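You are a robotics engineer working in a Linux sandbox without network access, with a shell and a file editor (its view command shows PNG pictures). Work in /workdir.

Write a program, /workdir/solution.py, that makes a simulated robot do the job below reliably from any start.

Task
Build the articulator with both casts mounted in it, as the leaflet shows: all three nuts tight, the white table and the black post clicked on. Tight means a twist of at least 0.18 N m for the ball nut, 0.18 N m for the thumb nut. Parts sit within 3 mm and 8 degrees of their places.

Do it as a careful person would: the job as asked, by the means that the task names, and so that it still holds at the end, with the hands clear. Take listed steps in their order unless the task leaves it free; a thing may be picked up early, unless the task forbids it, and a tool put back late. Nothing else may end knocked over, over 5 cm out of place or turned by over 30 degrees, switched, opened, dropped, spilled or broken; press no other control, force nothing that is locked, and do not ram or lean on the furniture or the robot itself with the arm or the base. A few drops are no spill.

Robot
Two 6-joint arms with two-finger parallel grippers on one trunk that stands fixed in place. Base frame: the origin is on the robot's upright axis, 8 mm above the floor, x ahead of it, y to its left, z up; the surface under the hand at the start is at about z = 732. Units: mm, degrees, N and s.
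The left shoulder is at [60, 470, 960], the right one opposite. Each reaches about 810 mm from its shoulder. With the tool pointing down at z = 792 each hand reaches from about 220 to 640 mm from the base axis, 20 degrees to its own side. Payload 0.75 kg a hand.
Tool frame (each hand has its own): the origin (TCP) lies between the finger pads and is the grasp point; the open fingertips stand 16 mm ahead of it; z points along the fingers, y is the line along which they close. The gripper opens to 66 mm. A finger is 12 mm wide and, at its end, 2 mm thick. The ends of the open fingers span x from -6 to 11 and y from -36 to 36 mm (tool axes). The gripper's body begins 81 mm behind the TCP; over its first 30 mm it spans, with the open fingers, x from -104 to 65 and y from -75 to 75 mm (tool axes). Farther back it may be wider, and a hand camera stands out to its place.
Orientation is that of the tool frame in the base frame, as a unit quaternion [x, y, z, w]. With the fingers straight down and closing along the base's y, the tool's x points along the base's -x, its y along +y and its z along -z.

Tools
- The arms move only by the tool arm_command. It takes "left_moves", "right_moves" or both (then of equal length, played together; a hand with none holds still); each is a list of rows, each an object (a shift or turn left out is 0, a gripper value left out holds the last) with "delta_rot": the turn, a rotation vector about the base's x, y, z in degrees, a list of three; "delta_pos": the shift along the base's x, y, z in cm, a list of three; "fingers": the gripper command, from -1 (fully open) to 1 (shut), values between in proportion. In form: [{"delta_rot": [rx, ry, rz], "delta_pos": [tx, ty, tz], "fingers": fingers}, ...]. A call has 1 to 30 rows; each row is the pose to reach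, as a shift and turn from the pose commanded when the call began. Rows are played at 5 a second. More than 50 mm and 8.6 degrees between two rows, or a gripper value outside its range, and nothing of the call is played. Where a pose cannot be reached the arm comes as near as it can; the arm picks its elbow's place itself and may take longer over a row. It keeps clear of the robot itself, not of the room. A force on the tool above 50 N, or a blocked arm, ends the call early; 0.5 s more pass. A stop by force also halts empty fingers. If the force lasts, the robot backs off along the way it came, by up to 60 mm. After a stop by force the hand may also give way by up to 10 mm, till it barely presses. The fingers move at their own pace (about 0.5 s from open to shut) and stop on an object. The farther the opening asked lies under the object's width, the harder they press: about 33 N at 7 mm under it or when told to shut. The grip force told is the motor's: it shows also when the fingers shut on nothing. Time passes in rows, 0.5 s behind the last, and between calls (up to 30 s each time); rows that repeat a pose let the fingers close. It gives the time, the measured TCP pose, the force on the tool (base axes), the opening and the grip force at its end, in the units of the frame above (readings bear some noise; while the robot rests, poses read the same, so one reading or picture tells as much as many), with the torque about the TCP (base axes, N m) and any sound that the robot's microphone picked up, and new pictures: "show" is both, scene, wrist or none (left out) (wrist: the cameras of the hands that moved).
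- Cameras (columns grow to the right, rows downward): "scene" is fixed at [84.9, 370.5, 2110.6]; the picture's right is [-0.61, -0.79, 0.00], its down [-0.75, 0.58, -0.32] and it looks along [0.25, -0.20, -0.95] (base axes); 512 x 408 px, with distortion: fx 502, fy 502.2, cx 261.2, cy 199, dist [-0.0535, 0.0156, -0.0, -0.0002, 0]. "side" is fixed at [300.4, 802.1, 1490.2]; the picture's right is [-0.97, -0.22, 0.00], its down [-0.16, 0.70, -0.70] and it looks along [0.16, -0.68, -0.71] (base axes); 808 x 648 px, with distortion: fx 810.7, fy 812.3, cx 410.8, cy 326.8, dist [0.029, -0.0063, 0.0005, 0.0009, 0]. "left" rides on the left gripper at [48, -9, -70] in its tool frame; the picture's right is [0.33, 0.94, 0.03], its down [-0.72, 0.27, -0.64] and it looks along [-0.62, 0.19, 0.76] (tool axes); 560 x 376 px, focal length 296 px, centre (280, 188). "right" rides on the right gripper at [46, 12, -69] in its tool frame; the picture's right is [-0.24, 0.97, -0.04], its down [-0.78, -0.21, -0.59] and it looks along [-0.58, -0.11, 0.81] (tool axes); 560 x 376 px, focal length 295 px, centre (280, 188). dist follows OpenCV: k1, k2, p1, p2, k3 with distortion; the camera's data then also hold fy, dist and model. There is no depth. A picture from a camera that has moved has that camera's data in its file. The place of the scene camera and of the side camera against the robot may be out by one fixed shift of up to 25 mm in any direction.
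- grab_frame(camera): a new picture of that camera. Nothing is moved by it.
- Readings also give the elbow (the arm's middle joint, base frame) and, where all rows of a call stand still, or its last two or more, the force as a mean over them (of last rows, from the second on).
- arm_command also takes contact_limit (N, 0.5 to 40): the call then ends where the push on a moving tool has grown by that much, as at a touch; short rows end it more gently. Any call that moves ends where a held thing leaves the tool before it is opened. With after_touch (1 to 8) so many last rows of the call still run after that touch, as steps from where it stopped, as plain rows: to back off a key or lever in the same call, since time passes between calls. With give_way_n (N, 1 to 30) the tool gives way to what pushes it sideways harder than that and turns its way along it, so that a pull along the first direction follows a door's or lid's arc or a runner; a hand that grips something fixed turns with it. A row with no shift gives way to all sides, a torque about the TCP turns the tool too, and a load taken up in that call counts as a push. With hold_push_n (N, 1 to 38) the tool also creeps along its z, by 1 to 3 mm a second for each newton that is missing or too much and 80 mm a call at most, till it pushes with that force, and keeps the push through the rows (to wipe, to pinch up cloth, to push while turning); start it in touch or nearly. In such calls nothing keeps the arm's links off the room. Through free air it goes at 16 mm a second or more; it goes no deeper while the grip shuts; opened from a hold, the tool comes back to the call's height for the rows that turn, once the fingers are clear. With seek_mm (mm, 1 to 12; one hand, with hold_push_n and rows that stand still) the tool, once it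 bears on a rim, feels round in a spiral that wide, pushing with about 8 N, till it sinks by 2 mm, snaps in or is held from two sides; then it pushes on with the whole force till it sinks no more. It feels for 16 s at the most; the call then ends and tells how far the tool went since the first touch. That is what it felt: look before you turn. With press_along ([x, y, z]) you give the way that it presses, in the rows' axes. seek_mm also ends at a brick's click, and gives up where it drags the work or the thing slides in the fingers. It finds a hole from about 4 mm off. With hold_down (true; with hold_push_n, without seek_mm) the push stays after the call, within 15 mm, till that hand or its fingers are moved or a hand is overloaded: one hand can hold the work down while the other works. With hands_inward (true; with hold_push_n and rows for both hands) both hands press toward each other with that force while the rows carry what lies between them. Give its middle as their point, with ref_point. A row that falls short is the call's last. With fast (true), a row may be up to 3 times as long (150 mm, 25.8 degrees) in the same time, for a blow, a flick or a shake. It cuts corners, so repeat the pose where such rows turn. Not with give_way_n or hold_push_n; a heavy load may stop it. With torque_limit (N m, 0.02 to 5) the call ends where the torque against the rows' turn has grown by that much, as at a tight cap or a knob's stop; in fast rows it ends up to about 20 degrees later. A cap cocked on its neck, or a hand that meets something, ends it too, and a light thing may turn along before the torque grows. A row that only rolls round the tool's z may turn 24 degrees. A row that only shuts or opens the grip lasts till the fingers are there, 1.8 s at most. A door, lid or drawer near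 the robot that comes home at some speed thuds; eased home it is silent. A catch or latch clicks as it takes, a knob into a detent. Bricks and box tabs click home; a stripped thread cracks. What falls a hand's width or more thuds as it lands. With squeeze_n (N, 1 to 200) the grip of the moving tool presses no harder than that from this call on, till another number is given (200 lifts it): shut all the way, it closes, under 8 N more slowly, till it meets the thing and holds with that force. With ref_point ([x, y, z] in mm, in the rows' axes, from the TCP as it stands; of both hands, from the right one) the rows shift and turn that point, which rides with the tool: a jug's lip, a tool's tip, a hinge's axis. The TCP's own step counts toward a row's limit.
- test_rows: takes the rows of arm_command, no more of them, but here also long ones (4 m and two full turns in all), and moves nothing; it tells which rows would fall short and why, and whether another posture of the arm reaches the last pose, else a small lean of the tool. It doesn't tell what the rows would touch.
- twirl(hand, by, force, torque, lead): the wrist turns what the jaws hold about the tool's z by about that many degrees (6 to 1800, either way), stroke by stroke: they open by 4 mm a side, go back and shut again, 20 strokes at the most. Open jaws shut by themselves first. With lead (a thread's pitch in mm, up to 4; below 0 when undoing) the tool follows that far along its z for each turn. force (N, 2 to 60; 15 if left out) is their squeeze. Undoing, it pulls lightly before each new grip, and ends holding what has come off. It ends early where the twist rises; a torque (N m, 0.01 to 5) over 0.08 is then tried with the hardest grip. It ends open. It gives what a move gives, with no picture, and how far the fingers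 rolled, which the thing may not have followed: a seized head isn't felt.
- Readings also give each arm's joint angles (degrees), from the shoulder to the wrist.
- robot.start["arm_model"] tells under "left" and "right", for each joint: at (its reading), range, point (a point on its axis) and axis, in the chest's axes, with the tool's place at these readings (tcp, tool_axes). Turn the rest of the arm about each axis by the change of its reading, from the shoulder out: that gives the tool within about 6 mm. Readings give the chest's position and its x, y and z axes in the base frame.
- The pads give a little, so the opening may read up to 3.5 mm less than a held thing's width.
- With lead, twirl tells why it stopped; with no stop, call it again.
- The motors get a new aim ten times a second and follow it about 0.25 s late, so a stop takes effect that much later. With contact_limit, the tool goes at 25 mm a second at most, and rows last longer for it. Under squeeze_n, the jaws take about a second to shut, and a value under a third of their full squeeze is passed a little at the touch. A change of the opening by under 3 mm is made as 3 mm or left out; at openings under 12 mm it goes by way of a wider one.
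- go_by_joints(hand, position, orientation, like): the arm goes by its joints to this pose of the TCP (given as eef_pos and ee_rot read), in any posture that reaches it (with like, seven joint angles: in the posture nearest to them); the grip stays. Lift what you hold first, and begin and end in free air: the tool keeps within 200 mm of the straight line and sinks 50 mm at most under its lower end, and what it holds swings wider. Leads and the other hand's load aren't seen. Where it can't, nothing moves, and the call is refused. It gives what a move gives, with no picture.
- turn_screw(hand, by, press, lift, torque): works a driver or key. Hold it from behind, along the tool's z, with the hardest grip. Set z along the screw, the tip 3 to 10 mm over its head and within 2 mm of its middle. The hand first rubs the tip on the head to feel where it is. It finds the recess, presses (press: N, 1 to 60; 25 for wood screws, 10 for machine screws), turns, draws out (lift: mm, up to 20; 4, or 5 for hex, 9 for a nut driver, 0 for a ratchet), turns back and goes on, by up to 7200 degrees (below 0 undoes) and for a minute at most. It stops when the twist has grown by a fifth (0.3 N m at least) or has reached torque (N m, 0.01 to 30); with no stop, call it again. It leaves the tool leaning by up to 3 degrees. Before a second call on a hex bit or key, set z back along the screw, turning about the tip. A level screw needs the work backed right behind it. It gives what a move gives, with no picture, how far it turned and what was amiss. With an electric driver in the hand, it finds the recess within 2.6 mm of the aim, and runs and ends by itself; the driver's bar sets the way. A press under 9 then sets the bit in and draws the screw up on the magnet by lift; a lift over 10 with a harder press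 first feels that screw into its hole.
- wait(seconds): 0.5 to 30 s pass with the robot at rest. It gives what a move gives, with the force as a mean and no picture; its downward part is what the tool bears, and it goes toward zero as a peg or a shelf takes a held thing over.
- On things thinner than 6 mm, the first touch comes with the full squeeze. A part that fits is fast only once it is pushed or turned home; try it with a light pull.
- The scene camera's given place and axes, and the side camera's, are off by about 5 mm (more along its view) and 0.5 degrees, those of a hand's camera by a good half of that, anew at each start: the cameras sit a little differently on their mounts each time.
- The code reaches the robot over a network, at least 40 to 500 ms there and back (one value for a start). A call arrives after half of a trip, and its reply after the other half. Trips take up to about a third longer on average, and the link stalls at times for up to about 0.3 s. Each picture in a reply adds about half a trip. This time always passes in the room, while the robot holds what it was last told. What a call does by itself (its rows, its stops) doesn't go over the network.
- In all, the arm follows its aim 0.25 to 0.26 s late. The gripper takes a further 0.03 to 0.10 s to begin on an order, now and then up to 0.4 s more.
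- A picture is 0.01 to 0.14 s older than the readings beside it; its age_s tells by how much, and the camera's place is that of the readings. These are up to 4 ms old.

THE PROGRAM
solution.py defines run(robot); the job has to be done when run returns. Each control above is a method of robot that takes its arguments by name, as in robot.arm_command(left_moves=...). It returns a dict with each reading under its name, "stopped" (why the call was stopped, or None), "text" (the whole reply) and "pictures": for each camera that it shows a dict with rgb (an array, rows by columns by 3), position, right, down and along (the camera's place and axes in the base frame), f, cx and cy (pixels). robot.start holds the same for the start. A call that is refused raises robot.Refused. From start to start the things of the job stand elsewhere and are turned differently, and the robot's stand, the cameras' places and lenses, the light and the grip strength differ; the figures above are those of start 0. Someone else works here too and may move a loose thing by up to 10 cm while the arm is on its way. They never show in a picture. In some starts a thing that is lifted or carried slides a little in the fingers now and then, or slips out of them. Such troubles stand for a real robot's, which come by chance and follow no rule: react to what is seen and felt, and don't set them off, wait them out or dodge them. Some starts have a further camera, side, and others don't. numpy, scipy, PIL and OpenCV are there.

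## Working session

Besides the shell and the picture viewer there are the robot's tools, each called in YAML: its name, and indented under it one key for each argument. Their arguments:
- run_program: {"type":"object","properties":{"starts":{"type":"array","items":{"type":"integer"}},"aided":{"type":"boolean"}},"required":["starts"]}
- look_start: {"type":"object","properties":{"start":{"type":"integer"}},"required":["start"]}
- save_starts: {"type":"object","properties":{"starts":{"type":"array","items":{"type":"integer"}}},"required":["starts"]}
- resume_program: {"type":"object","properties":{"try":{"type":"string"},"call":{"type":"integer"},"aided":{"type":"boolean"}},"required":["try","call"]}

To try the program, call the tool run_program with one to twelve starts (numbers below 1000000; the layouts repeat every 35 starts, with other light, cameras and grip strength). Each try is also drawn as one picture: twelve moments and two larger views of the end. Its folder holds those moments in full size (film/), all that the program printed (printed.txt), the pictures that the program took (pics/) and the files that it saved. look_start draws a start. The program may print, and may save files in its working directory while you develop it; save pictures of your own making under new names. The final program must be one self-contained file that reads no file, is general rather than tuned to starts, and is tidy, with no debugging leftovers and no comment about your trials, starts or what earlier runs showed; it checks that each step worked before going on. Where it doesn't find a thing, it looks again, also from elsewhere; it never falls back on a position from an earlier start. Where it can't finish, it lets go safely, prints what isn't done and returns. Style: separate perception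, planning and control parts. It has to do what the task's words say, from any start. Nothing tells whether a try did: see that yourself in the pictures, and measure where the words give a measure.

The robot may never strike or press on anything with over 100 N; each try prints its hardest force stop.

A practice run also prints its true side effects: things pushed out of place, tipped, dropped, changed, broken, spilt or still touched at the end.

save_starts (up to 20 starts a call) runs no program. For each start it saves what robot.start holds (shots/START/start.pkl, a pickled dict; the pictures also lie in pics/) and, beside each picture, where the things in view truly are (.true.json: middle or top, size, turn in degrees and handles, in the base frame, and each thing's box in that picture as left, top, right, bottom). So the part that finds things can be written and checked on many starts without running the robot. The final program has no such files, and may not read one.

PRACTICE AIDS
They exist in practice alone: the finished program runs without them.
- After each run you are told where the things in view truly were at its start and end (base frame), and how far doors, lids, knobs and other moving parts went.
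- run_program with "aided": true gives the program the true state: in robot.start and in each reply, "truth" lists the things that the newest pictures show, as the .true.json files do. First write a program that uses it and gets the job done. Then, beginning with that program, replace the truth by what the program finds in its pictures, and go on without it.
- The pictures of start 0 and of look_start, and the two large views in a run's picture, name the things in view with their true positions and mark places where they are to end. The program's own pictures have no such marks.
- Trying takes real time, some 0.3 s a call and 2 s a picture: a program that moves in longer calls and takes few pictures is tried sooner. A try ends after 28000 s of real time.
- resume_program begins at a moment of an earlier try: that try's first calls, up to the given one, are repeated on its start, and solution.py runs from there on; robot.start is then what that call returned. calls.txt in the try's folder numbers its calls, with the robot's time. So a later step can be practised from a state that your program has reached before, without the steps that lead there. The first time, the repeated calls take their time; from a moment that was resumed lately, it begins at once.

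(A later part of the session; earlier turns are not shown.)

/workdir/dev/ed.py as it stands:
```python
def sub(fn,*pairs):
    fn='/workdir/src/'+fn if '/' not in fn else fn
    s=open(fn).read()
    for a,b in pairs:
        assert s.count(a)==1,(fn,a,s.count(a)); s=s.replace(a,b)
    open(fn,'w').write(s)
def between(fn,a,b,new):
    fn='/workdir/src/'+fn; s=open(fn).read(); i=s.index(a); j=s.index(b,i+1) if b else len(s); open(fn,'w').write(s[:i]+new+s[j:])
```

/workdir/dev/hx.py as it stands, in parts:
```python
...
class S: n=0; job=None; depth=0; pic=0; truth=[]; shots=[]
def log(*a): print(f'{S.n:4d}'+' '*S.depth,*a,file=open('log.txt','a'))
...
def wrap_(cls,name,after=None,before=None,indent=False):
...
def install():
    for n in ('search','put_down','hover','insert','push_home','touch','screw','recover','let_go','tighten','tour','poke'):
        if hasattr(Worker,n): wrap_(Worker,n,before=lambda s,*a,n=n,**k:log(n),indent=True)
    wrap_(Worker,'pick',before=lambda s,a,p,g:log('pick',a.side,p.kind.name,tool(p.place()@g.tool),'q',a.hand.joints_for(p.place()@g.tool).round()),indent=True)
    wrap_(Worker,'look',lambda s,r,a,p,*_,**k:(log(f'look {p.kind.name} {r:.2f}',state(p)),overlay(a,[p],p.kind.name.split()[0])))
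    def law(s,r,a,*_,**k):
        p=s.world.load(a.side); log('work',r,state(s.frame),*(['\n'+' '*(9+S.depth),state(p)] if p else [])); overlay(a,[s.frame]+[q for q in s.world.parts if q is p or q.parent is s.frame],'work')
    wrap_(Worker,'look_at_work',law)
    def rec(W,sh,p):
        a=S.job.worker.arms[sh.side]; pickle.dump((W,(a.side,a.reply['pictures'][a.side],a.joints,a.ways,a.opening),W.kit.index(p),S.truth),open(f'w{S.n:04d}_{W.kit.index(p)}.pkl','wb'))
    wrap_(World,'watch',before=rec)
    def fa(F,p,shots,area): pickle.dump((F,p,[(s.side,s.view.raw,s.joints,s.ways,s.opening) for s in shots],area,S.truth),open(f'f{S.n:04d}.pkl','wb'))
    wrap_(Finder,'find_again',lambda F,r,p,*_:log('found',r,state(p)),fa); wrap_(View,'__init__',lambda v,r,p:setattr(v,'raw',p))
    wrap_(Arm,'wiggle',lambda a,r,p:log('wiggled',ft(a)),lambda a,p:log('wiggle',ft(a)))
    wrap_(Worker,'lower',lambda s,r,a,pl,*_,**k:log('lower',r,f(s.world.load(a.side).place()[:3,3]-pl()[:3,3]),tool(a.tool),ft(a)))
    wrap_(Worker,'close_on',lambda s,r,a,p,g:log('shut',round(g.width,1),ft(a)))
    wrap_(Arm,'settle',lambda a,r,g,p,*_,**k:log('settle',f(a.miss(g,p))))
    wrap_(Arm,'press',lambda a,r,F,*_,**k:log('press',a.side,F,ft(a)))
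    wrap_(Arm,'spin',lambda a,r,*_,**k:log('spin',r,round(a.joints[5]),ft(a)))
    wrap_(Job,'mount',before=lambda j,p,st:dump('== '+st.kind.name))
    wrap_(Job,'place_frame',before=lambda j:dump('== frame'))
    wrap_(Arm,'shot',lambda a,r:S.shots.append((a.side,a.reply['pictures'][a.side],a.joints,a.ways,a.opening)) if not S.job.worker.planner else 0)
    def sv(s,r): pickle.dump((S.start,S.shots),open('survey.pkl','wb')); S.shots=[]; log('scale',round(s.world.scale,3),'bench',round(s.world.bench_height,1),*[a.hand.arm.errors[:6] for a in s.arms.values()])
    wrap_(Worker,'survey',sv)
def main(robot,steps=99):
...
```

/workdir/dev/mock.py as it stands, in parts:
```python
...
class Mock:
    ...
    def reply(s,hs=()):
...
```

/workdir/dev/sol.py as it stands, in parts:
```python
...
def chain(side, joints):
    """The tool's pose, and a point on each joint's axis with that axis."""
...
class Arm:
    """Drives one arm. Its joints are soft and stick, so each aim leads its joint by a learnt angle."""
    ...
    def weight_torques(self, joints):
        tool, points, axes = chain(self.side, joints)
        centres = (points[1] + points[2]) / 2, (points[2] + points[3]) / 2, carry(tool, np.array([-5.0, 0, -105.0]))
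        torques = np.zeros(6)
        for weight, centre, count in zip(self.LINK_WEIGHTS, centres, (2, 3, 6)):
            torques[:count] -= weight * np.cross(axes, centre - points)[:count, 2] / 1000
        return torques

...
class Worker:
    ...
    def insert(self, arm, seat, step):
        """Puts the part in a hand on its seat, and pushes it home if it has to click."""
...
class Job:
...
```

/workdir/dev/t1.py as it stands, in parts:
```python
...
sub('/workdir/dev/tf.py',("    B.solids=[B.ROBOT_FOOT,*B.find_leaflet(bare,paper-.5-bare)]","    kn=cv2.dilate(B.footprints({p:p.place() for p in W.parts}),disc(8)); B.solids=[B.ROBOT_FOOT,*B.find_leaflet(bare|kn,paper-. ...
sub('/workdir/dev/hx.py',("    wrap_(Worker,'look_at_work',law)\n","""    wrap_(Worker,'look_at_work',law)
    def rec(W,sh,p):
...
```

```bash
cd /workdir; python - <<'E'
import sys; sys.path.insert(0,'dev')
from ed import *
sub('dev/hx.py',("""    wrap_(Job,'mount',before=lambda j,p,st:dump""","""    wrap_(Arm,'play',lambda a,r,*_,**k:print(S.n,int(a.side=='left'),int(r),*np.round([*a.aim,*a.joints,*a.reply[a.side+'_ft_force'],*a.reply[a.side+'_torque'],a.burden,a.reply['time_s']],2),file=open('aims.txt','a')))
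    wrap_(Arm,'lift',lambda a,r,*_:log('burden',round(a.burden,1)))
    wrap_(Job,'mount',before=lambda j,p,st:dump"""))
E
echo /workdir/runs/026_start56/s604.pkl > dev/resume.txt; cat > solution.py <<'E'
import sys; sys.path.insert(0,'/workdir/dev')
import hx
def run(robot):
    hx.Job.ATTEMPTS=1
    hx.main(robot)
E
```

```text
(no output)
```

resume_program:
  try: "026_start56"
  call: 604
  aided: true

```text
start 56: the program ran to its end; ended at 1758 s after 85 calls; force stops 0; side effects: arti pin on the floor; picture: runs/032_start56/film.png
truly, at the start (base frame, mm): articulator frame middle [439.0, -8.0, 781.0], turned 174.0 degrees; column middle [440.0, 351.0, 764.0], turned 107.0 degrees; column middle [328.0, -32.0, 764.0], turned -35.0 degrees; cross bar middle [663.0, 150.0, 751.0], turned 76.0 degrees; black mounting plate middle [457.0, -418.0, 739.0], turned -35.0 degrees; yellow mounted cast middle [498.0, -241.0, 750.0], turned 18.0 degrees; wax bite middle [372.0, -299.0, 752.0], turned 170.0 degrees; blue mounted cast middle [557.0, -143.0, 753.0], turned -148.0 degrees; red mounting plate middle [628.0, -294.0, 745.0], turned -27.0 degrees; upper arm middle [546.0, 175.0, 756.0], turned 170.0 degrees; incisal pin middle [415.0, 109.0, 796.0], turned -95.0 degrees; ball nut middle [358.0, 320.0, 744.0], turned 169.0 degrees; ball nut middle [635.0, 313.0, 744.0], turned 99.0 degrees; pin table middle [492.0, 320.0, 738.0], turned -17.0 degrees; thumb nut middle [412.0, 271.0, 748.0], turned -116.0 degrees; prop post middle [618.0, -66.0, 738.0], turned 22.0 degrees
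truly, at the end (base frame, mm): articulator frame middle [388.0, -141.0, 781.0], turned -136.0 degrees; column middle [389.0, -218.0, 780.0], turned -12.0 degrees; column middle [466.0, -144.0, 780.0], turned 160.0 degrees; cross bar middle [427.0, -181.0, 817.0], turned 44.0 degrees; black mounting plate middle [390.0, -142.0, 755.0], turned 44.0 degrees; yellow mounted cast middle [389.0, -142.0, 775.0], turned -135.0 degrees; wax bite middle [389.0, -143.0, 794.0], turned -135.0 degrees; blue mounted cast middle [389.0, -143.0, 816.0], turned -134.0 degrees; red mounting plate middle [385.0, -26.0, 751.0], turned -155.0 degrees; upper arm middle [386.0, -26.0, 757.0], turned -153.0 degrees; incisal pin middle [728.0, -563.0, -3.0], turned -56.0 degrees; ball nut middle [465.0, -144.0, 835.0], turned -64.0 degrees; ball nut middle [389.0, -218.0, 835.0], turned -155.0 degrees; pin table middle [352.0, -103.0, 754.0], turned -166.0 degrees; thumb nut middle [387.0, -25.0, 763.0], turned 168.0 degrees; prop post middle [415.0, -72.0, 774.0], turned -111.0 degrees
Setback: the incisal pin does not sit right.
Giving up: too many setbacks in one step. Not done: incisal pin.
```

```bash
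cd /workdir; ./lg start56 0 9999 "look\|work\|^ bel"; cat > dev/aims.py <<'E'
import sys; sys.path.insert(0,'/workdir/dev')
from hx import *
def load(d):
    A=np.loadtxt(d+'/aims.txt'); out=[]
    for r in A:
        side='left' if r[1] else 'right'; aim,q,F,T=r[3:9],r[9:15],r[15:18],r[18:21]
        tool,P,ax=chain(side,q); a=Arm.__new__(Arm); a.side=side
        tq=np.r_[np.cross(ax,P[3]-P)[:3]@F/1000,ax[3:]@T]
        out.append((int(r[0]),side,aim,q,tq,a.weight_torques(q),r[2]))
    return out
if __name__=='__main__':
    d=sorted(glob.glob('/workdir/runs/*'+sys.argv[1]))[-1]
    for n,side,aim,q,tq,g,ok in load(d):
        if int(sys.argv[2])<=n<=int(sys.argv[3]): print(n,side[0],aim,'off',aim-(q-Arm.SAG*g-tq*(.8,.62,.5,3,1.5,5)))
E
python dev/aims.py start56 0 9999
```

```text
 604 DUMP == black post t 1540.8 real 0
 604 pick right black post lean 38 tilt 0 q [ 38. 64. 51. -18. 30. 30.]
 607 settle (-0.1 0.2 -0.7)
 608 shut 12.9 F(-7.3 -5.6 4) T06 w12.5 tip(619.7 -62.9 735.2)
 609 burden 0.2
 609 put_down
 612 settle (0.5 0.2 -0.3)
 613 lower True (2 0.1 2) lean 40 tilt 2 F(-10.6 -6.4 10.5) T0.05 w12.5 tip(501.6 -312 736)
 613 let_go
 616 pick right black post lean 45 tilt -0 q [ 1. 46. 96. 59. 58. -130.]
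 620 settle (0.2 -0.4 0)
 621 shut 12.8 F(-6 -1.4 4.2) T0.18 w11.9 tip(500.7 -310.7 735.8)
 622 burden 0.0
 622 put_down
 625 settle (0.1 0.4 0.9)
 626 lower True (2.1 3.2 3.5) lean -44 tilt -0 F(-4.6 -11.2 8.2) T0.1 w11.9 tip(375.2 2.7 745.2)
 626 let_go
 629 pick right black post lean -0 tilt 0 q [56. 59. 51. 1. 71. 72.]
 636 settle (1 -1.6 -5.4)
 637 shut 13.2 F(9.5 12.9 0.1) T0.03 w11.9 tip(373.5 1.8 740.2)
 638 burden 2.0
 638 insert
 638 hover
 bel (432.1 -183.5 909.7) y75 t0.5 | d (-0.1 -0.5 -1.7) y-94 t1
 bel (429.9 -180.7 879.4) y76 t0.3 | d (0.1 -0.3 -1.4) y-94 t0
 645 settle (0 -0.5 -0.7)
 646 lower True (0.6 -0.3 3.3) lean -0 tilt -0 F(-4.9 -2.6 12.1) T0.02 w11.9 tip(429.7 -178.5 864.1)
 646 push_home
 647 !! heard: snap
 647 press right 12 F(-2.4 -0.1 19.2) T03 w11.9 tip(429.6 -178.6 863)
 647 let_go
 650 DUMP == incisal pin t 1656.7 real 136
 650 pick left incisal pin lean 30 tilt -0 q [-57. 34. 85. 35. 61. -99.]
 656 settle (-0.4 0 0)
 657 shut 14 F(5.2 -8.2 0.3) T0.03 w12.9 tip(416.7 112 841.8)
 658 burden 0.0
 658 insert
 658 hover
 bel (352.5 -103.1 941.5) y-107 t0.8 | d (1.5 -3.9 0.5) y164 t3
 bel (351.5 -102.1 909.7) y-106 t0.6 | d (1.5 -3.9 0.3) y165 t3
 663 settle (-0.2 0.1 -1.4)
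 664 wiggle F(2.2 -5.1 8.3) T03 w12.9 tip(353 -106.6 947.9)
 665 wiggled F(-8.5 13.9 2.3) T0.03 w12.9 tip(354.7 -111 951.3)
 666 lower False (1.2 -4.5 90.9) lean 36 tilt 2 F(7.5 -14.4 2.1) T0.05 w12.9 tip(353.5 -107.1 950.8)
 bel (351.6 -100.4 911.3) y-107 t2.3 | d (1.4 -3.6 -0.3) y167 t1
 672 settle (0.2 0.1 0.2)
 673 wiggle F(1.3 -4.1 9.3) T01 w12.9 tip(353.6 -107.8 949.7)
 674 wiggled F(-9.3 13.1 -0.7) T0.04 w12.9 tip(355.5 -111.4 951.6)
 676 lower True (0.6 -0.2 -1.8) lean 37 tilt 2 F(1.3 -2.3 4.4) T07 w12.9 tip(353.5 -105.5 858.2)
 676 let_go
 678 !! heard: thud, thud
 679 !! heard: thud, thud
 683 TROUBLE the incisal pin does not sit right
 683 recover
 689 END 14 real 298
605 r [ 39.3  51.3  67.6 -22.3  26.6  35.6] off [ 0.1  0.4 -0.3 -0.   0.3  0.5]
606 r [ 38.6  59.4  56.4 -20.4  29.4  33.6] off [-0.1 -0.   0.3 -0.8  0.   1.4]
607 r [ 38.5  63.6  50.5 -19.7  30.9  32.7] off [-0.  -0.1  0.3 -0.8  0.   1. ]
608 r [ 38.5  63.6  50.5 -19.7  30.9  32.7] off [ 0.1 -0.3 -0.2 -0.6  0.5  1.4]
609 r [ 38.5  57.7  52.  -17.9  33.4  30.6] off [ 0.2 -0.3  0.6  0.1 -0.5  0.4]
610 r [ 33.8  51.3  70.  -33.   84.  137.3] off [ 0.4 -0.3 -0.3  0.3  0.2  1.1]
611 r [ 33.6  54.5  69.9 -33.5  81.2 139.5] off [ 0.1  0.1 -0.7  0.1  0.6  1. ]
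612 r [ 33.9  54.6  70.  -33.8  81.  139.9] off [-0.1  0.4 -0.5  0.2  0.7  0.7]
613 r [ 33.8  55.7  69.7 -33.8  80.4 140.1] off [ 0.3 -1.6 -0.5  0.5 -0.5  0.9]
614 r [ 33.8  54.1  69.9 -34.2  80.8 140.1] off [-0.1  0.6  0.1  0.2 -0.1  0.7]
615 r [ 33.8  54.1  69.9 -34.2  80.8 140.1] off [ 0.3  0.2 -0.2  0.2  0.1  0.7]
616 r [ 37.1  51.4  63.2 -32.5  89.2 138.1] off [-0.5  0.6 -0.8  0.4  0.7  0.3]
618 r [  -4.1   40.4   95.6   54.6   63.  -127.1] off [-0.1  0.2 -0.2  0.1  0.2  0.7]
619 r [  -0.8   44.    95.2   57.8   59.5 -128.8] off [-0.3 -0.   0.4  0.5 -0.3  0.1]
620 r [   0.8   45.9   94.7   59.4   57.9 -129.7] off [-0.1  0.  -0.   0.1  0.2  0.6]
621 r [   0.8   45.9   94.7   59.4   57.9 -129.7] off [-0.3 -0.1  0.  -0.1  0.1  0.6]
622 r [   0.6   39.5   96.1   57.4   60.4 -126.2] off [ 0.1  0.1 -0.1 -0.3 -0.2  1.1]
623 r [ 68.4  52.1  64.4 -36.5  66.4 -76.1] off [-0.  -0.6  0.6 -0.2 -0.6  1.6]
624 r [ 70.4  57.3  62.5 -44.2  67.4 -68.7] off [ 0.1 -0.3  0.4  0.  -0.4  1.7]
625 r [ 71.5  58.8  62.1 -48.5  68.8 -64.7] off [ 0.2 -0.  -0.1  0.1  0.   0.9]
626 r [ 71.4  59.9  61.7 -48.8  67.7 -64.4] off [ 0.4 -1.  -0.1  0.2 -0.5  1.2]
627 r [ 71.3  58.3  61.8 -48.9  67.9 -64.4] off [-0.3 -0.3  0.3  0.1 -0.5  1.1]
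628 r [ 71.3  58.3  61.8 -48.9  67.9 -64.4] off [-0.5 -0.2  0.6 -0.2 -0.5  1. ]
629 r [ 75.5  52.5  63.1 -46.6  73.4 -65.2] off [ 0.4 -1.1  0.3  0.3  1.1  0.6]
631 r [55.9 53.4 49.7  0.7 77.5 73.1] off [ 0.8 -1.5 -0.2  0.2  1.5  1.4]
632 r [56.  56.2 50.9  0.7 73.5 73.3] off [ 0.4 -1.7  0.4  0.1  0.9  1.7]
633 r [56.2 57.6 51.4  0.7 71.7 73.3] off [ 1.  -1.5  0.4  0.1  1.   1.7]
634 r [56.3 55.3 51.5  0.7 72.2 73.3] off [ 0.7 -1.5  1.4  0.2  0.2  1.6]
635 r [56.4 55.2 51.5  0.5 71.8 73.3] off [ 0.5 -1.9  0.6 -0.1  0.8  1.3]
636 r [56.5 55.  51.6  0.5 72.2 73.3] off [ 0.6 -1.2  0.9 -0.   0.6  1.4]
637 r [56.5 55.  51.6  0.5 72.2 73.3] off [ 0.7 -3.   0.1 -0.1  0.6  1.3]
638 r [56.  52.8 50.2  0.8 75.3 72.8] off [ 0.8 -1.2  1.1 -0.3  0.6  1.4]
639 r [ 38.1  22.6  79.7   0.5  76.4 -33.2] off [ 1.2 -1.6 -0.  -0.4  1.4  1.7]
640 r [ 38.9  26.7  82.6   0.1  71.6 -32.3] off [ 1.  -1.8  0.2  0.   1.3  2. ]
641 r [ 39.   24.8  81.6   0.1  71.9 -31.7] off [ 0.8 -1.5  0.8 -0.4  0.7  1.7]
642 r [ 39.   24.8  82.5   0.1  72.  -31.7] off [ 1.  -1.4  0.6 -0.3  1.   1.9]
643 r [ 39.   24.8  82.6   0.3  72.1 -31.7] off [ 1.1 -1.5  1.  -0.2  0.6  1.7]
644 r [ 39.   24.9  81.7   0.1  71.9 -31.7] off [ 1.  -1.4  0.4  0.   1.2  1.8]
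645 r [ 38.8  24.9  82.6   0.3  72.  -31.7] off [ 0.7 -1.7  0.1  0.2  1.2  1.3]
646 r [ 38.8  28.   83.7   0.3  69.6 -31.9] off [ 1.1 -4.  -0.1 -0.2  0.4  1.3]
647 r [ 38.7  29.2  83.8   0.4  70.5 -32.3] off [ 1.2 -4.8 -1.2  0.1  0.8  1.4]
648 r [ 38.7  27.   82.9   0.4  70.6 -32.3] off [ 0.9 -1.2  1.7  0.   0.3  1.6]
649 r [ 38.7  27.   82.9   0.4  70.6 -32.3] off [ 0.7 -1.2  1.2  0.1  0.1  1.2]
650 r [ 38.6  22.7  76.7   0.5  79.9 -32.6] off [ 0.8 -1.2  0.6 -0.3  0.9  1.8]
651 r [ -2.8 -23.4 121.4   0.9  82.7  -0.4] off [ 0.8 -1.9 -0.  -0.2  1.9  1.6]
652 l [-60.8  29.6  81.5  33.4  68.4 -97.9] off [-0.  -0.1 -0.5 -0.2  0.6 -0.1]
653 l [-58.2  32.5  83.9  34.8  63.5 -98.8] off [-0.3 -0.2 -0.5 -0.3  0.7 -0.2]
654 l [ -57.3   34.3   83.    35.6   62.  -100. ] off [-0.1 -0.4  0.2 -0.1  0.1 -0.3]
655 l [ -57.7   31.8   84.    35.6   61.9 -100.1] off [-0.2  0.2  0.2 -0.1 -0.2 -0.3]
656 l [-57.3  31.7  84.   35.5  61.9 -99.8] off [-0.  -0.  -0.3 -0.3  0.2 -0.2]
657 l [-57.3  31.7  84.   35.5  61.9 -99.8] off [ 0.2 -1.2 -0.5  0.2 -0.   0.2]
658 l [-57.5  27.2  79.5  33.3  69.2 -94.7] off [0.4 0.2 0.1 0.1 0.1 0.3]
659 l [-61.5  37.7  48.8  -6.7  59.   16.2] off [ 0.1 -0.  -0.  -0.   0.2  0.6]
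660 l [-61.7  34.5  57.1  -6.3  51.3  15.2] off [ 0.1  0.  -0.1  0.2  0.2  0.1]
661 l [-61.8  34.1  58.2  -5.9  50.   14.7] off [ 0.1 -0.2  0.4 -0.1 -0.3 -0.4]
662 l [-61.6  34.   58.3  -5.9  49.9  14.9] off [ 0.3  0.  -0.2 -0.3  0.4 -0.2]
663 l [-61.6  35.3  57.3  -6.1  50.6  14.9] off [-0.1  0.7  0.1  0.1  0.2  0.1]
664 l [-61.6  37.1  60.3  -6.3  47.5  15.3] off [-0.1 -0.9 -0.7  0.2  0.5  0.2]
665 l [-61.   37.7  58.2  -8.   48.1  18. ] off [ 0.  -1.2  0.1 -0.1 -0.3  0.3]
666 l [-61.8  34.4  60.3  -6.2  47.6  15. ] off [-0.2  0.  -0.3  0.3  0.1 -0.5]
667 l [-61.8  36.6  57.   -5.9  50.9  14.6] off [-0.2  0.2  0.6 -0.2 -0.3 -0.3]
668 l [-61.9  32.5  61.8  -6.1  45.7  13.9] off [ 0.3 -0.  -0.3  0.2  0.3  0.1]
669 l [-61.9  33.8  60.8  -5.9  46.4  14.1] off [-0.   0.1 -0.5 -0.4  0.7  0. ]
670 l [-61.6  33.8  60.7  -6.1  46.4  14.3] off [-0.5  0.  -0.3  0.   0.6  0.7]
671 l [-61.5  33.8  60.6  -6.1  46.5  14.1] off [ 0.1 -0.  -0.2 -0.   0.4  0.2]
672 l [-61.9  33.8  60.6  -6.1  46.5  14.1] off [0.5 0.1 0.3 0.1 0.1 0.4]
673 l [-61.7  35.6  63.5  -6.4  43.4  14.5] off [-0.2 -1.3 -0.7  0.3  0.6 -0.1]
674 l [-61.   36.2  61.3  -8.6  44.   17.6] off [-0.4 -0.1 -0.1 -0.   0.3  0.4]
675 l [-61.9  34.4  63.5  -6.2  44.1  14.2] off [ 0.1 -0.5  0.2 -0.1 -0.2 -0.4]
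676 l [-61.7  40.9  70.8  -8.6  31.1  17.5] off [ 0.2 -0.4 -0.5 -0.3  0.4  0.4]
677 l [-61.7  39.5  70.3  -8.4  31.4  17.5] off [-0.5 -0.   0.5  0.1 -0.6  0.2]
678 l [-61.7  39.5  70.3  -8.4  31.4  17.5] off [ 0.3 -0.1 -0.5 -0.1  0.6 -0.2]
679 l [-61.   28.6  79.3  -8.8  32.9  18.4] off [-0.1  0.4 -0.4  0.4  0.6 -0.1]
680 l [  2.  -23.4 121.2   0.7  80.4   2.5] off [ 0.1 -0.3  0.6 -0.2 -0.6 -0.2]
681 r [ 57.8  38.1  68.9  -7.5  86.9 -28.4] off [ 1.1 -1.4 -0.2  0.2  1.3  1.7]
683 r [42.5 27.2 88.4 17.8 63.4 96.2] off [ 0.8 -1.9  0.3 -0.1  0.8  1.6]
684 r [42.2 26.9 87.8 17.7 63.9 96.2] off [ 1.3 -1.5  0.1 -0.4  1.4  2. ]
685 r [42.2 26.9 87.8 17.7 63.9 96.2] off [ 0.6 -1.8 -0.1 -0.4  1.4  2.1]
686 r [42.1 26.9 87.8 17.9 63.8 96.2] off [ 0.9 -1.4  0.  -0.2  1.3  2. ]
687 r [42.  25.3 87.  17.6 64.9 95.5] off [ 1.  -1.3  0.6 -0.3  0.8  1.8]
688 r [39.9 21.6 83.3 16.7 73.  95.7] off [ 1.2 -1.3  0.5 -0.2  0.8  2.2]
689 r [ -2.5 -23.4 121.2   0.4  82.9  -0.7] off [ 0.7 -2.  -0.1 -0.   2.2  1.3]
```

```bash
cd /workdir; cat dev/show.py; ./lg start56 650 690 "zzz" | grep "look\|work"; rm -f view/a.png; K=0.62 python dev/show.py start56 658 659 660 667 679 681
```

```text
from common import *
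import sys
# show.py run_start n n n [run_start n n]
fs=[]
for a in sys.argv[1:]:
    if not a.isdigit(): d=sorted(glob.glob(f'/workdir/runs/*{a}'))[-1]
    else: fs.append(sorted(glob.glob(f'{d}/o{int(a):04d}*'))[-1])
k=float(os.environ.get('K',.5)); save(grid([np.array(Image.open(f)) for f in fs],min(len(fs),3 if k<=.5 else 2),k,[os.path.basename(f) for f in fs]),'a.png')
 650 work True bel (388.9 -140 780.9) y-135 t0 | d (-0.9 -1 0.1) y-136 t0
 650 look black post 0.21 bel (428.4 -180.1 868.3) y74 t0 | d (-0.4 -0.9 0.7) y-95 t0 inframe (-1 54.8 123.2) loc (-0.1 54.5 122.1)
 652 look incisal pin 0.34 bel (415.2 110.3 795.2) y-4 t0.5 | d (-0.2 -1.3 0.8) y-95 t1
 653 look incisal pin 0.26 bel (415.2 110.4 795.5) y-4 t0.6 | d (-0.2 -1.4 0.5) y-95 t1
 658 look incisal pin 0.14 bel (413.1 108.6 850.2) y-5 t3.4 | d (1.9 -0.6 -0.2) y-95 t1
 659 look incisal pin 0.19 bel (352.7 -103.1 941.4) y-107 t0.8 | d (1.3 -3.9 0.6) y164 t3
 659 work True bel (388.9 -140.1 781) y-135 t0 | d (-0.9 -0.9 0) y-136 t0 
 660 look incisal pin 0.19 bel (351.6 -102.2 909.7) y-106 t0.6 | d (1.4 -3.8 0.3) y165 t3
 660 work True bel (388.9 -140.1 780.9) y-135 t0 | d (-0.9 -0.9 0.1) y-136 t0 
 667 look incisal pin 0.22 bel (351.4 -100.4 911) y-107 t2.3 | d (1.6 -3.6 0) y167 t1
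 667 work True bel (388.9 -140.1 780.9) y-135 t0 | d (-0.9 -0.9 0.1) y-136 t0 
 679 work False bel (388.9 -140.1 780.9) y-135 t0 | d (-0.9 -0.9 0.1) y-136 t0
 679 look incisal pin -0.19 bel (352.3 -102.6 813.5) y-105 t0 | d (341.7 -541.4 -816.5) y-137 t87 inframe (129.5 573.6 -790.4) loc (-0.2 -54.3 27.8)
 681 work True bel (388.9 -140.1 780.9) y-135 t0 | d (-0.9 -0.9 0.1) y-136 t0
 681 look incisal pin -0.11 bel (352.3 -102.6 813.5) y-105 t0 | d (375.7 -460.4 -816.5) y-56 t87 inframe (48.7 538.8 -790.3) loc (-0.2 -54.3 27.8)
 683 work False bel (388.9 -140.1 780.9) y-135 t0 | d (-0.9 -0.9 0.1) y-136 t0
 683 look incisal pin -0.14 bel (352.3 -102.7 813.5) y-105 t0 | d (375.7 -460.3 -816.5) y-56 t87 inframe (48.7 538.9 -790.4) loc (-0.2 -54.3 27.8)
```

View /workdir/view/a.png

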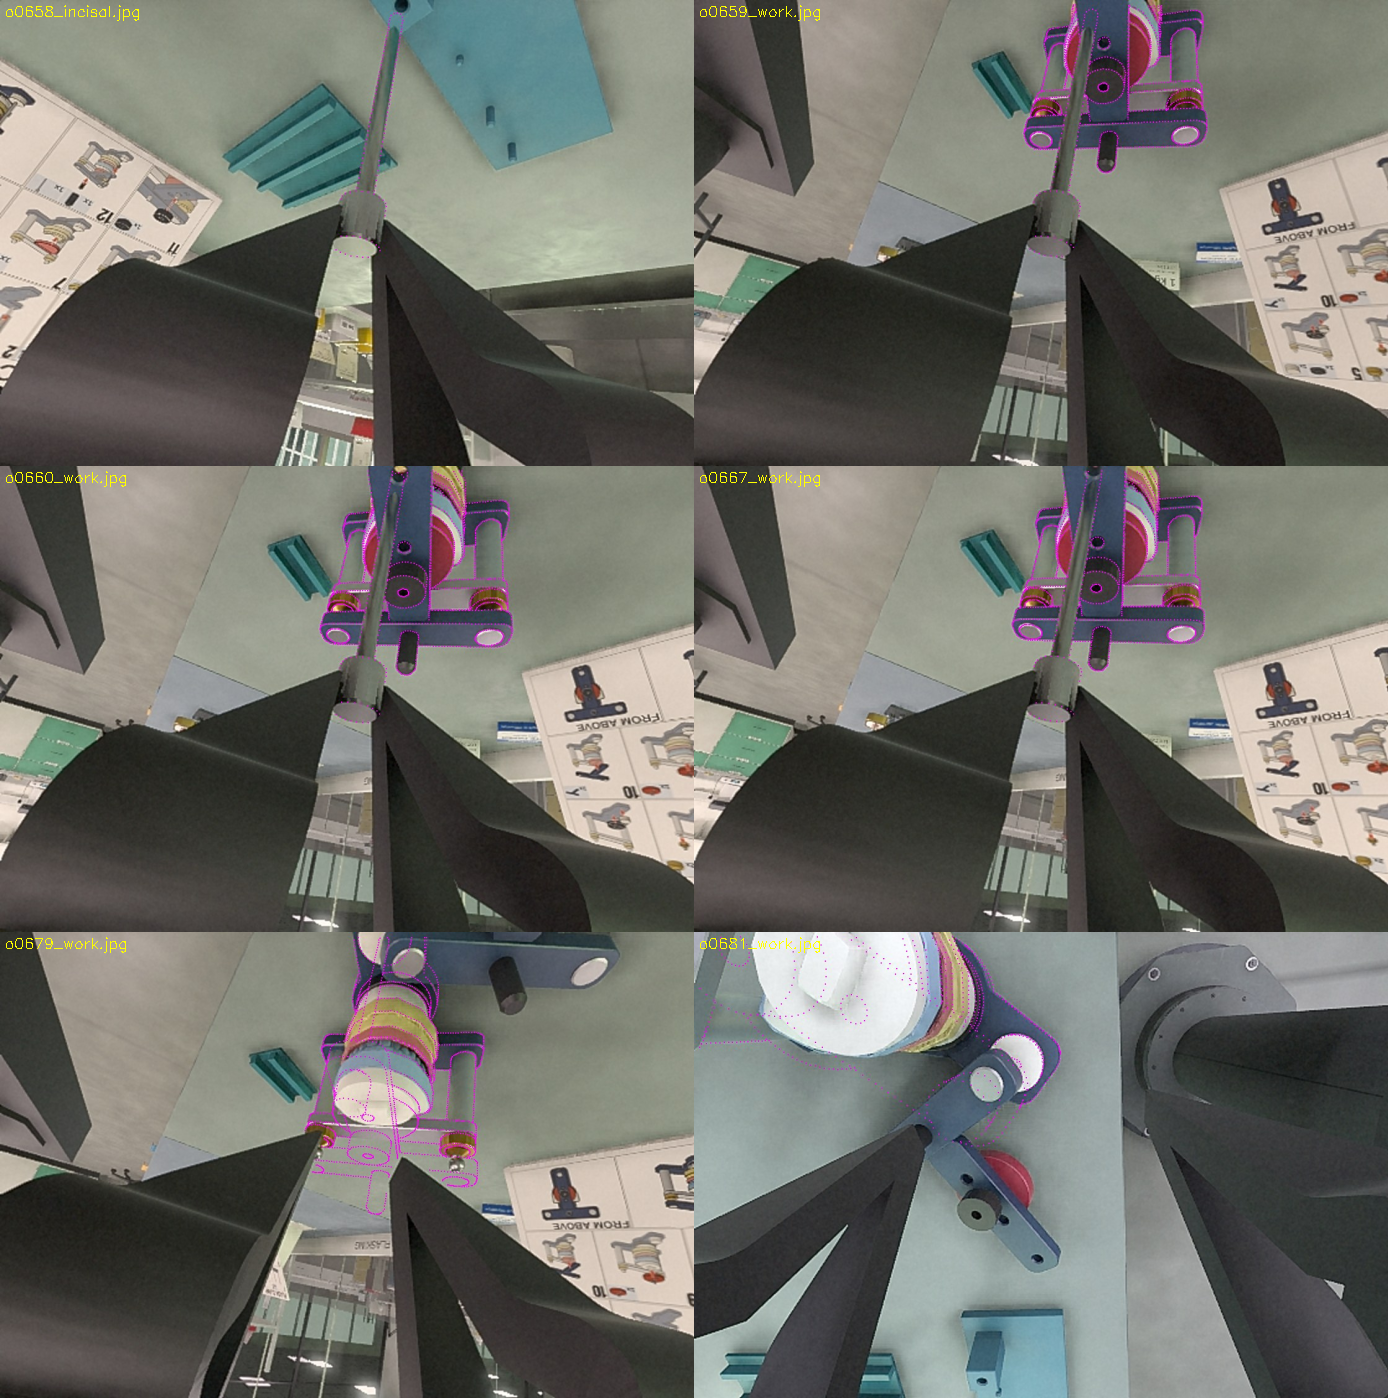

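```bash
cd /workdir; cat src/3_fit.py src/4_belief.py; cat dev/mfit.py
```

```text
# ======================================================================================
# Perception
# ======================================================================================

# Colours as lightness, redness and yellowness relative to the bench's, each with its spread.
TINTS = {"bench": ((-0.05, 0.0, 0.0), (0.25, 0.035, 0.035)), "shade": ((-0.55, 0.0, 0.0), (0.2, 0.04, 0.04)),
         "floor": ((-0.1, 0.2, 0.06), (0.35, 0.05, 0.07)), "teal": ((-0.55, -0.55, -0.36), (0.4, 0.17, 0.12)),
         "navy": ((-0.64, -0.11, -0.4), (0.25, 0.09, 0.12)), "sky": ((-0.1, -0.1, -0.2), (0.25, 0.08, 0.07)),
         "black": ((-1.15, 0.09, -0.03), (0.28, 0.06, 0.055)), "steel": ((0.0, 0.1, -0.045), (0.3, 0.045, 0.035)),
         "white": ((0.42, 0.11, 0.0), (0.22, 0.05, 0.05)), "gold": ((-0.4, 0.33, 0.9), (0.5, 0.14, 0.35)),
         "yellow": ((-0.02, 0.24, 0.48), (0.25, 0.08, 0.16)), "red": ((-0.6, 1.15, 0.57), (0.27, 0.28, 0.28)),
         "pink": ((-0.05, 0.73, 0.2), (0.2, 0.14, 0.14))}


def colour_of(rgb):
    red, green, blue = np.moveaxis(np.log(rgb + 10), -1, 0)
    return np.stack([(red + green + blue) / 3, red - green, (red + green) / 2 - blue], axis=-1)


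class View:
    """One picture of a hand camera, prepared for finding edges and colours."""

    def __init__(self, picture):
        self.image = cv2.GaussianBlur(np.asarray(picture["rgb"], np.float32), (0, 0), 0.6)
        self.focal = picture["f"]
        self.centre = np.array([picture["cx"], picture["cy"]]) - 0.5
        self.size = np.array(self.image.shape[1::-1])
        tones = np.log(cv2.GaussianBlur(self.image, (0, 0), 0.7) + 25)
        across, down = (cv2.Sobel(tones, -1, *order, scale=0.125) for order in ((1, 0), (0, 1)))
        xx, xy, yy = (cv2.transform(a * b, np.ones((1, 3))) for a, b in ((across, across), (across, down), (down, down)))
        self.grain = cv2.merge([xx - yy, 2 * xy]) / (xx + yy + 0.05 ** 2)[..., None]
        self.soft_grain = cv2.GaussianBlur(self.grain, (0, 0), 1.6)
        self.tints = None

    def tint(self, names, bench_colour):
        """How likely each pixel has one of these tints. A hole is a small spot darker than its rim."""
        if self.tints is None:
            colours = colour_of(self.image) - bench_colour
            odds = [(1 + cv2.transform((colours - np.float32(mean)) ** 2, 1 / np.square([width])) / 6) ** -5
                    for mean, width in TINTS.values()]
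            self.tints = dict(zip(TINTS, np.uint8(255 * np.array(odds) / (sum(odds) + 0.003))))
            rims = cv2.morphologyEx(colours[..., 0], cv2.MORPH_CLOSE, np.ones((21, 21)))
            self.tints["hole"] = np.uint8(255 * np.clip(1.6 * (rims - colours[..., 0]) - 0.3, 0, 1))
        return sum(self.tints[name] / np.float32(255) for name in names)

    def silhouette(self, shape, place):
        mask = np.zeros(self.image.shape[:2], np.uint8)
        for solid in shape.solids:
            corners = carry(place, solid.corners)
            if corners[:, 2].max() > 10:
                cv2.fillConvexPoly(mask, cv2.convexHull(np.int32(8 * self.project(corners))), 1, shift=3)
        return mask

    def project(self, points):
        return self.focal * points[..., :2] / np.maximum(points[..., 2:], 1.0) + self.centre

    def contains(self, pixels, margin=3):
        return np.all((pixels > margin) & (pixels < self.size - 1 - margin), axis=-1)

    @staticmethod
    def read(layer, pixels):
        return cv2.remap(layer, pixels.astype(np.float32), None, cv2.INTER_LINEAR, borderMode=cv2.BORDER_REPLICATE)


def hidden(points, screens):
    """Which points (camera axes) lie behind one of the screens, each a shape, its place and a margin."""
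    result = np.zeros(len(points), bool)
    for shape, place, margin in screens:
        back = invert(place)
        local = carry(back, points)
        for solid in shape.solids:
            result |= solid.hides(local, back[:3, 3], margin)
    return result


class Contour:
    """The edge samples of a shape that show in a view, and how they move when the shape does."""

    def __init__(self, view, shape, place, scale, screens=()):
        sized = place @ np.diag([scale, scale, scale, 1.0])
        weights = shape.weights_from(invert(place)[:3, 3] / scale)
        index = np.flatnonzero(weights)
        points = carry(sized, shape.points[index])
        bare = ~hidden(points, [(shape, sized, -0.05)])
        index, points = index[bare], points[bare]
        worth = weights[index] * np.linalg.norm(shape.steps[index], axis=1)
        shown = (points[:, 2] > 20) & view.contains(view.project(points))
        shown[shown] = ~hidden(points[shown], screens)
        self.share = worth[shown].sum() / max(worth.sum(), 1e-9)
        self.view, self.index, self.kinds = view, index[shown], weights[index[shown]]
        self.points, self.steps = scale * shape.points[self.index], scale * shape.steps[self.index]
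        self.move_to(place)

    def move_to(self, place):
        seen = carry(place, self.points)
        self.pixels = self.view.project(seen)
        lens = np.zeros((len(seen), 2, 3))
        lens[:, 0, 0] = lens[:, 1, 1] = 1
        lens[:, :, 2] = -seen[:, :2] / seen[:, 2:]
        by_shift = (self.view.focal / seen[:, 2])[:, None, None] * lens @ place[:3, :3]
        self.motion = np.concatenate([by_shift, np.cross(self.points[:, None], by_shift)], axis=2)
        steps = np.einsum("nij,nj->ni", by_shift, self.steps)
        self.weights = self.kinds * np.linalg.norm(steps, axis=1)
        self.tangents = unit(steps)
        self.normals = self.tangents[:, ::-1] * (1, -1)

    def search(self, covariance, random):
        """The likely twist that lays the contour best on the picture's edges, and its score."""
        pick = np.searchsorted(np.cumsum(self.weights), (np.arange(110) + 0.5) / 110 * self.weights.sum())
        x, y = self.normals[pick].T
        wanted = (np.column_stack([x * x - y * y, 2 * x * y]).ravel() / len(pick)).astype(np.float32)
        root = np.linalg.cholesky(covariance + 1e-10 * np.eye(6))
        ways, reach, axes = np.linalg.svd(self.motion[pick].reshape(-1, 6) @ root, full_matrices=False)
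        ways, reach = (ways * reach).T, reach / np.sqrt(len(pick))
        count = int(np.clip(3 * np.prod(np.maximum(1, 1.6 * reach)), 30, 5000))
        tries = random.uniform(-2.7, 2.7, (count, 6)) * np.minimum(1, reach)
        tries[0] = 0
        for layer, keep, step in ((self.view.soft_grain, 12, 1.2), (self.view.grain, 5, 0.6), (self.view.grain, 1, 0.0)):
            pixels = self.pixels[pick] + (tries @ ways).reshape(len(tries), -1, 2)
            scores = self.view.read(layer, pixels).reshape(len(tries), -1) @ wanted - 0.004 * np.sum(tries ** 2, axis=1)
            best = tries[np.argsort(-scores)[:keep]]
            jitter = random.normal(size=(40, len(best), 6)) * np.minimum(step / (reach + 1e-9), reach)
            tries = np.vstack([best, *(best + jitter)])
        return root @ axes.T @ best[0], scores.max()

    def measure(self, window):
        """The distance from each sample to the nearest clear edge across it, and how clear that edge is."""
        offsets = np.arange(-5.0, 5.01, 0.5)
        line = self.pixels[:, None] + offsets[:, None] * self.normals[:, None]
        colours = sum(self.view.read(self.view.image, line + k * self.tangents[:, None]) for k in (-1, 0, 1)) / 3
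        slopes = np.linalg.norm(colours[:, 3:] - colours[:, :-3], axis=2) / 1.5
        middle, offsets = slopes[:, 1:-1], offsets[1:-4] + 0.75
        contrast = middle / (colours.mean(axis=(1, 2))[:, None] + 25)
        peaks = (middle >= slopes[:, :-2]) & (middle > slopes[:, 2:])
        rows = np.arange(len(line))
        best = np.argmax(peaks * contrast / (contrast + 0.1) * np.exp(-0.5 * (offsets / window) ** 2), axis=1)
        before, top, after = slopes[rows, best], slopes[rows, best + 1], slopes[rows, best + 2]
        gaps = offsets[best] + 0.25 * np.clip((after - before) / np.maximum(2 * top - before - after, 1e-6), -1, 1)
        contrast = contrast[rows, best] * peaks[rows, best]
        return gaps, contrast ** 2 / (contrast ** 2 + 0.04 ** 2)


@dataclass
class Fit:
    """A shape's place in a camera's axes, as one picture shows it."""

    place: np.ndarray
    information: np.ndarray
    pull: np.ndarray
    quality: float
    share: float


def fit_shape(view, shape, place, covariance, scale, screens, random):
    """Lays a shape's edges on the picture's, starting from a place that is known to within `covariance`."""
    contour = Contour(view, shape, place, scale, screens)
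    if contour.weights.sum() < 15:
        return None
    twist = contour.search(covariance, random)[0]
    found = place @ from_twist(twist)
    if np.abs(contour.motion @ twist).max() > 3:
        contour = Contour(view, shape, found, scale, screens)
        if contour.weights.sum() < 15:
            return None
    prior = np.linalg.inv(covariance + 1e-10 * np.eye(6))
    for window in (2.0, 1.4, 1.0, 0.8):
        contour.move_to(found)
        gaps, clear = contour.measure(window + 0.4)
        agree = clear / (1 + (gaps / window) ** 2) ** 2
        slopes = np.einsum("ni,nij->nj", contour.normals, contour.motion)
        weighted = slopes.T * contour.weights * agree * 0.5
        information, pull = weighted @ slopes, weighted @ gaps
        twist = to_twist(invert(place) @ found)
        found = found @ from_twist(np.linalg.solve(information + prior, pull - prior @ twist))
    return Fit(found, information, pull + information @ twist, np.average(agree, weights=contour.weights), contour.share)


class Belief:
    """A Kalman filter over the kit's size and a tree of frames: arms, cameras, bench and parts."""

    def __init__(self):
        self.scale = 1.0
        self.covariance = np.array([[0.025 ** 2]])
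        self.links = []

    def enrol(self, link, deviations):
        first = len(self.covariance)
        self.covariance = block_diag(self.covariance, np.diag(np.square(deviations)))
        self.links.append(link)
        return slice(first, len(self.covariance))

    def snapshot(self):
        return self.scale, self.covariance.copy(), [dict(vars(link)) for link in self.links]

    def restore(self, snapshot):
        self.scale, self.covariance = snapshot[0], snapshot[1].copy()
        for link, state in zip(self.links, snapshot[2]):
            vars(link).update(state)

    def loosen(self, link, deviations, about=np.eye(4)):
        """Allows for a frame having moved, along and about the axes of a place in it."""
        ways = adjoint(about) * deviations
        self.covariance[link.span, link.span] += ways @ ways.T

    def restart(self, link, parent, local, deviations, about=np.eye(4)):
        link.parent, link.local = parent, local
        self.covariance[link.span] = 0
        self.covariance[:, link.span] = 0
        self.loosen(link, deviations, about)

    def fade(self, link, memory, deviations):
        """Lets a small error that changes with the posture keep only a share of its value."""
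        link.local = from_twist(memory * to_twist(link.local))
        self.covariance[link.span] *= memory
        self.covariance[:, link.span] *= memory
        self.loosen(link, deviations * np.sqrt(1 - memory ** 2))

    def relation(self, base, link):
        """The place of one frame in another, and how its twist depends on the unknowns."""
        slopes = np.zeros((6, len(self.covariance)))
        place = link.place(slopes, 1)
        return invert(base.place(slopes, -1)) @ place, adjoint(invert(place)) @ slopes

    def appearance(self, camera, link):
        """Like relation, for a picture, in which a bigger part looks like a nearer one."""
        place, slopes = self.relation(camera, link)
        slopes[:3, 0] = -place[:3, 3] @ place[:3, :3]
        return place, slopes

    def doubt(self, slopes):
        return slopes @ self.covariance @ slopes.T

    def hand_over(self, link, parent):
        """From now on the frame moves with another parent."""
        link.local, slopes = self.relation(parent, link)
        link.parent = parent
        change = np.eye(len(self.covariance))
        change[link.span] = slopes
        self.covariance = change @ self.covariance @ change.T

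    def correct(self, slopes, information, pull):
        """Takes in a measurement, given as its information matrix and that matrix times its residual."""
        shared = self.covariance @ slopes.T
        gain = shared @ np.linalg.inv(np.eye(len(slopes)) + information @ slopes @ shared)
        self.covariance = self.covariance - gain @ information @ shared.T
        self.covariance = (self.covariance + self.covariance.T) / 2
        change = gain @ pull
        self.scale *= 1 + change[0]
        for link in self.links:
            link.nudge(change[link.span])

    def assume(self, base, link, place, deviations, about=np.eye(4)):
        """Takes in that a frame lies near a place in another."""
        believed, slopes = self.relation(base, link)
        information = np.diag(1 / np.square(deviations))
        self.correct(adjoint(invert(about)) @ slopes, information, information @ to_twist(invert(believed @ about) @ place @ about))


class Link:
    """A frame with an uncertain place in its parent's."""

    def __init__(self, belief, parent, local, deviations):
        self.parent, self.local = parent, local
        self.span = belief.enrol(self, deviations)

    def place(self, slopes=None, sign=1):
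        """The place in the base frame. Adds to `slopes` how it moves with the unknowns."""
        place = self.local if self.parent is None else self.parent.place(slopes, sign) @ self.local
        if slopes is not None:
            slopes[:, self.span] += sign * adjoint(place)
        return place

    def nudge(self, change):
        self.local = self.local @ from_twist(change)


class ArmLink:
    """A tool frame behind joints that read wrong by an offset, and by some play in the way they last turned."""

    OFFSET = (0.5, 0.5, 0.5, 2.0, 2.0, 2.3)
    PLAY = (0.05, 0.05, 0.05, 0.12, 0.12, 0.12)

    def __init__(self, belief, side):
        self.side = side
        self.stand = Link(belief, None, pose(None, SHOULDER[side]), spread(1.0, 0.15))
        self.joints, self.ways, self.errors = np.zeros(6), np.zeros(6), np.zeros(12)
        self.span = belief.enrol(self, self.OFFSET + self.PLAY)

    @property
    def misreading(self):
        return self.errors[:6] + self.errors[6:] * self.ways

    def place(self, slopes=None, sign=1):
        stand = self.stand.place(slopes, sign) @ pose(None, -SHOULDER[self.side])
        place, points, axes = chain(self.side, self.joints + self.misreading)
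        if slopes is not None:
            screws = np.radians(np.hstack([np.cross(points, axes), axes]).T)
            slopes[:, self.span] += sign * np.hstack([screws, screws * self.ways])
        return stand @ place

    def nudge(self, change):
        self.errors = self.errors + change

# helpers for fitting shape dimensions
from common import *
import sol,kin,inspect,re
from sol import *
from scipy.spatial import cKDTree
def campose(p):
    R=np.array([p['right'],p['down'],p['along']]).T; U,_,Vt=np.linalg.svd(R); return pose(U@Vt,p['position'])
class Model:
    def __init__(s,fn,**fixed):
        s.fn,s.fixed=fn,fixed
        s.d={k:np.array(v.default,float) for k,v in inspect.signature(fn).parameters.items() if k not in fixed}
        s.x=np.concatenate([v.ravel() for v in s.d.values()]); s.x0=s.x.copy(); s.build()
    def kw(s,x):
        o={};i=0
        for k,v in s.d.items(): o[k]=x[i:i+v.size].reshape(v.shape) if v.shape else float(x[i]); i+=v.size
        return o
    def build(s):
        pcs=s.fn(**s.kw(s.x),**s.fixed); s.shape=sh=Shape(pcs); C=np.vstack([p.corners for p in pcs]); off=0; rec=[]
        for p in pcs:
            a,b,_,_=p.edges(); t=cKDTree(p.corners); ia=t.query(a)[1]+off; ib=t.query(b)[1]+off; off+=len(p.corners)
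            n=np.ceil(np.linalg.norm(b-a,axis=1)/Shape.STEP).astype(int)
            r=np.array([(i,j,(k+.5)/m) for i,j,m in zip(ia,ib,n) for k in range(m)])
            P=C[r[:,0].astype(int)]*(1-r[:,2:])+C[r[:,1].astype(int)]*r[:,2:]
            q=sh.sample(p)[0]
            if len(q): rec.append(r[cKDTree(P).query(q)[1]])
        r=np.vstack(rec); D=np.zeros((len(r),3,len(s.x)))
        for k in range(len(s.x)):
            x=s.x.copy(); x[k]+=1e-3; d=(np.vstack([p.corners for p in s.fn(**s.kw(x),**s.fixed)])-C)/1e-3
            D[:,:,k]=d[r[:,0].astype(int)]*(1-r[:,2:])+d[r[:,1].astype(int)]*r[:,2:]
        s.D=D; s.unit=1/np.maximum(np.linalg.norm(D,axis=1).max(0),.5)
    def text(s,x=None,nd=1):
        f=lambda v:'('+', '.join(f(u) for u in v)+')' if np.ndim(v) else str(round(float(v),nd if abs(v)>1.5 else 2))
        return [f'{k}={f(v)}' for k,v in s.kw(s.x if x is None else x).items()]
    def write(s):
        p='/workdir/src/2_shapes.py'; t=open(p).read(); n=s.fn.__name__
        args=[f'{k}={v}' for k,v in s.fixed.items()]+s.text(); lines=[f'def {n}(']
        for a in args:
            if len(lines[-1])+len(a)>116: lines[-1]=lines[-1].rstrip(); lines.append(' '*(len(n)+5))
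            lines[-1]+=a+', '
        open(p,'w').write(re.sub(r'def '+n+r'\(.*?\):\n','\n'.join(lines)[:-2]+'):\n',t,count=1,flags=re.S))
def rows(c,m,win):
    g,cl=c.measure(win+.4); w=c.weights*cl/(1+(g/win)**2)**2*.5
    J=np.einsum('ni,nij->nj',c.normals,c.motion)
    return g,w,J,np.einsum('ni,nik->nk',J[:,:3],m.D[c.index])
def overlay(rgb,pts,size=None,gam=.7,pad=8):
    im=(255*(rgb/255.)**gam).astype(np.uint8); k=1; o=np.zeros(2)
    if size:
        lo,hi=pts.min(0),pts.max(0); k=size/((hi-lo).max()+2*pad); o=size/2-k*(lo+hi)/2
        im=cv2.warpAffine(im,np.array([[k,0,o[0]],[0,k,o[1]]]),(size,size),flags=cv2.INTER_CUBIC)
    u=np.round(pts*k+o).astype(int); u=u[(u>=0).all(1)&(u<np.array(im.shape[1::-1])-1).all(1)]
    im=np.ascontiguousarray(im); im[u[:,1],u[:,0]]=(255,0,255)
    if size: im[u[:,1],u[:,0]+1]=(255,0,255); im[u[:,1]+1,u[:,0]]=(0,255,0)
    return im
```

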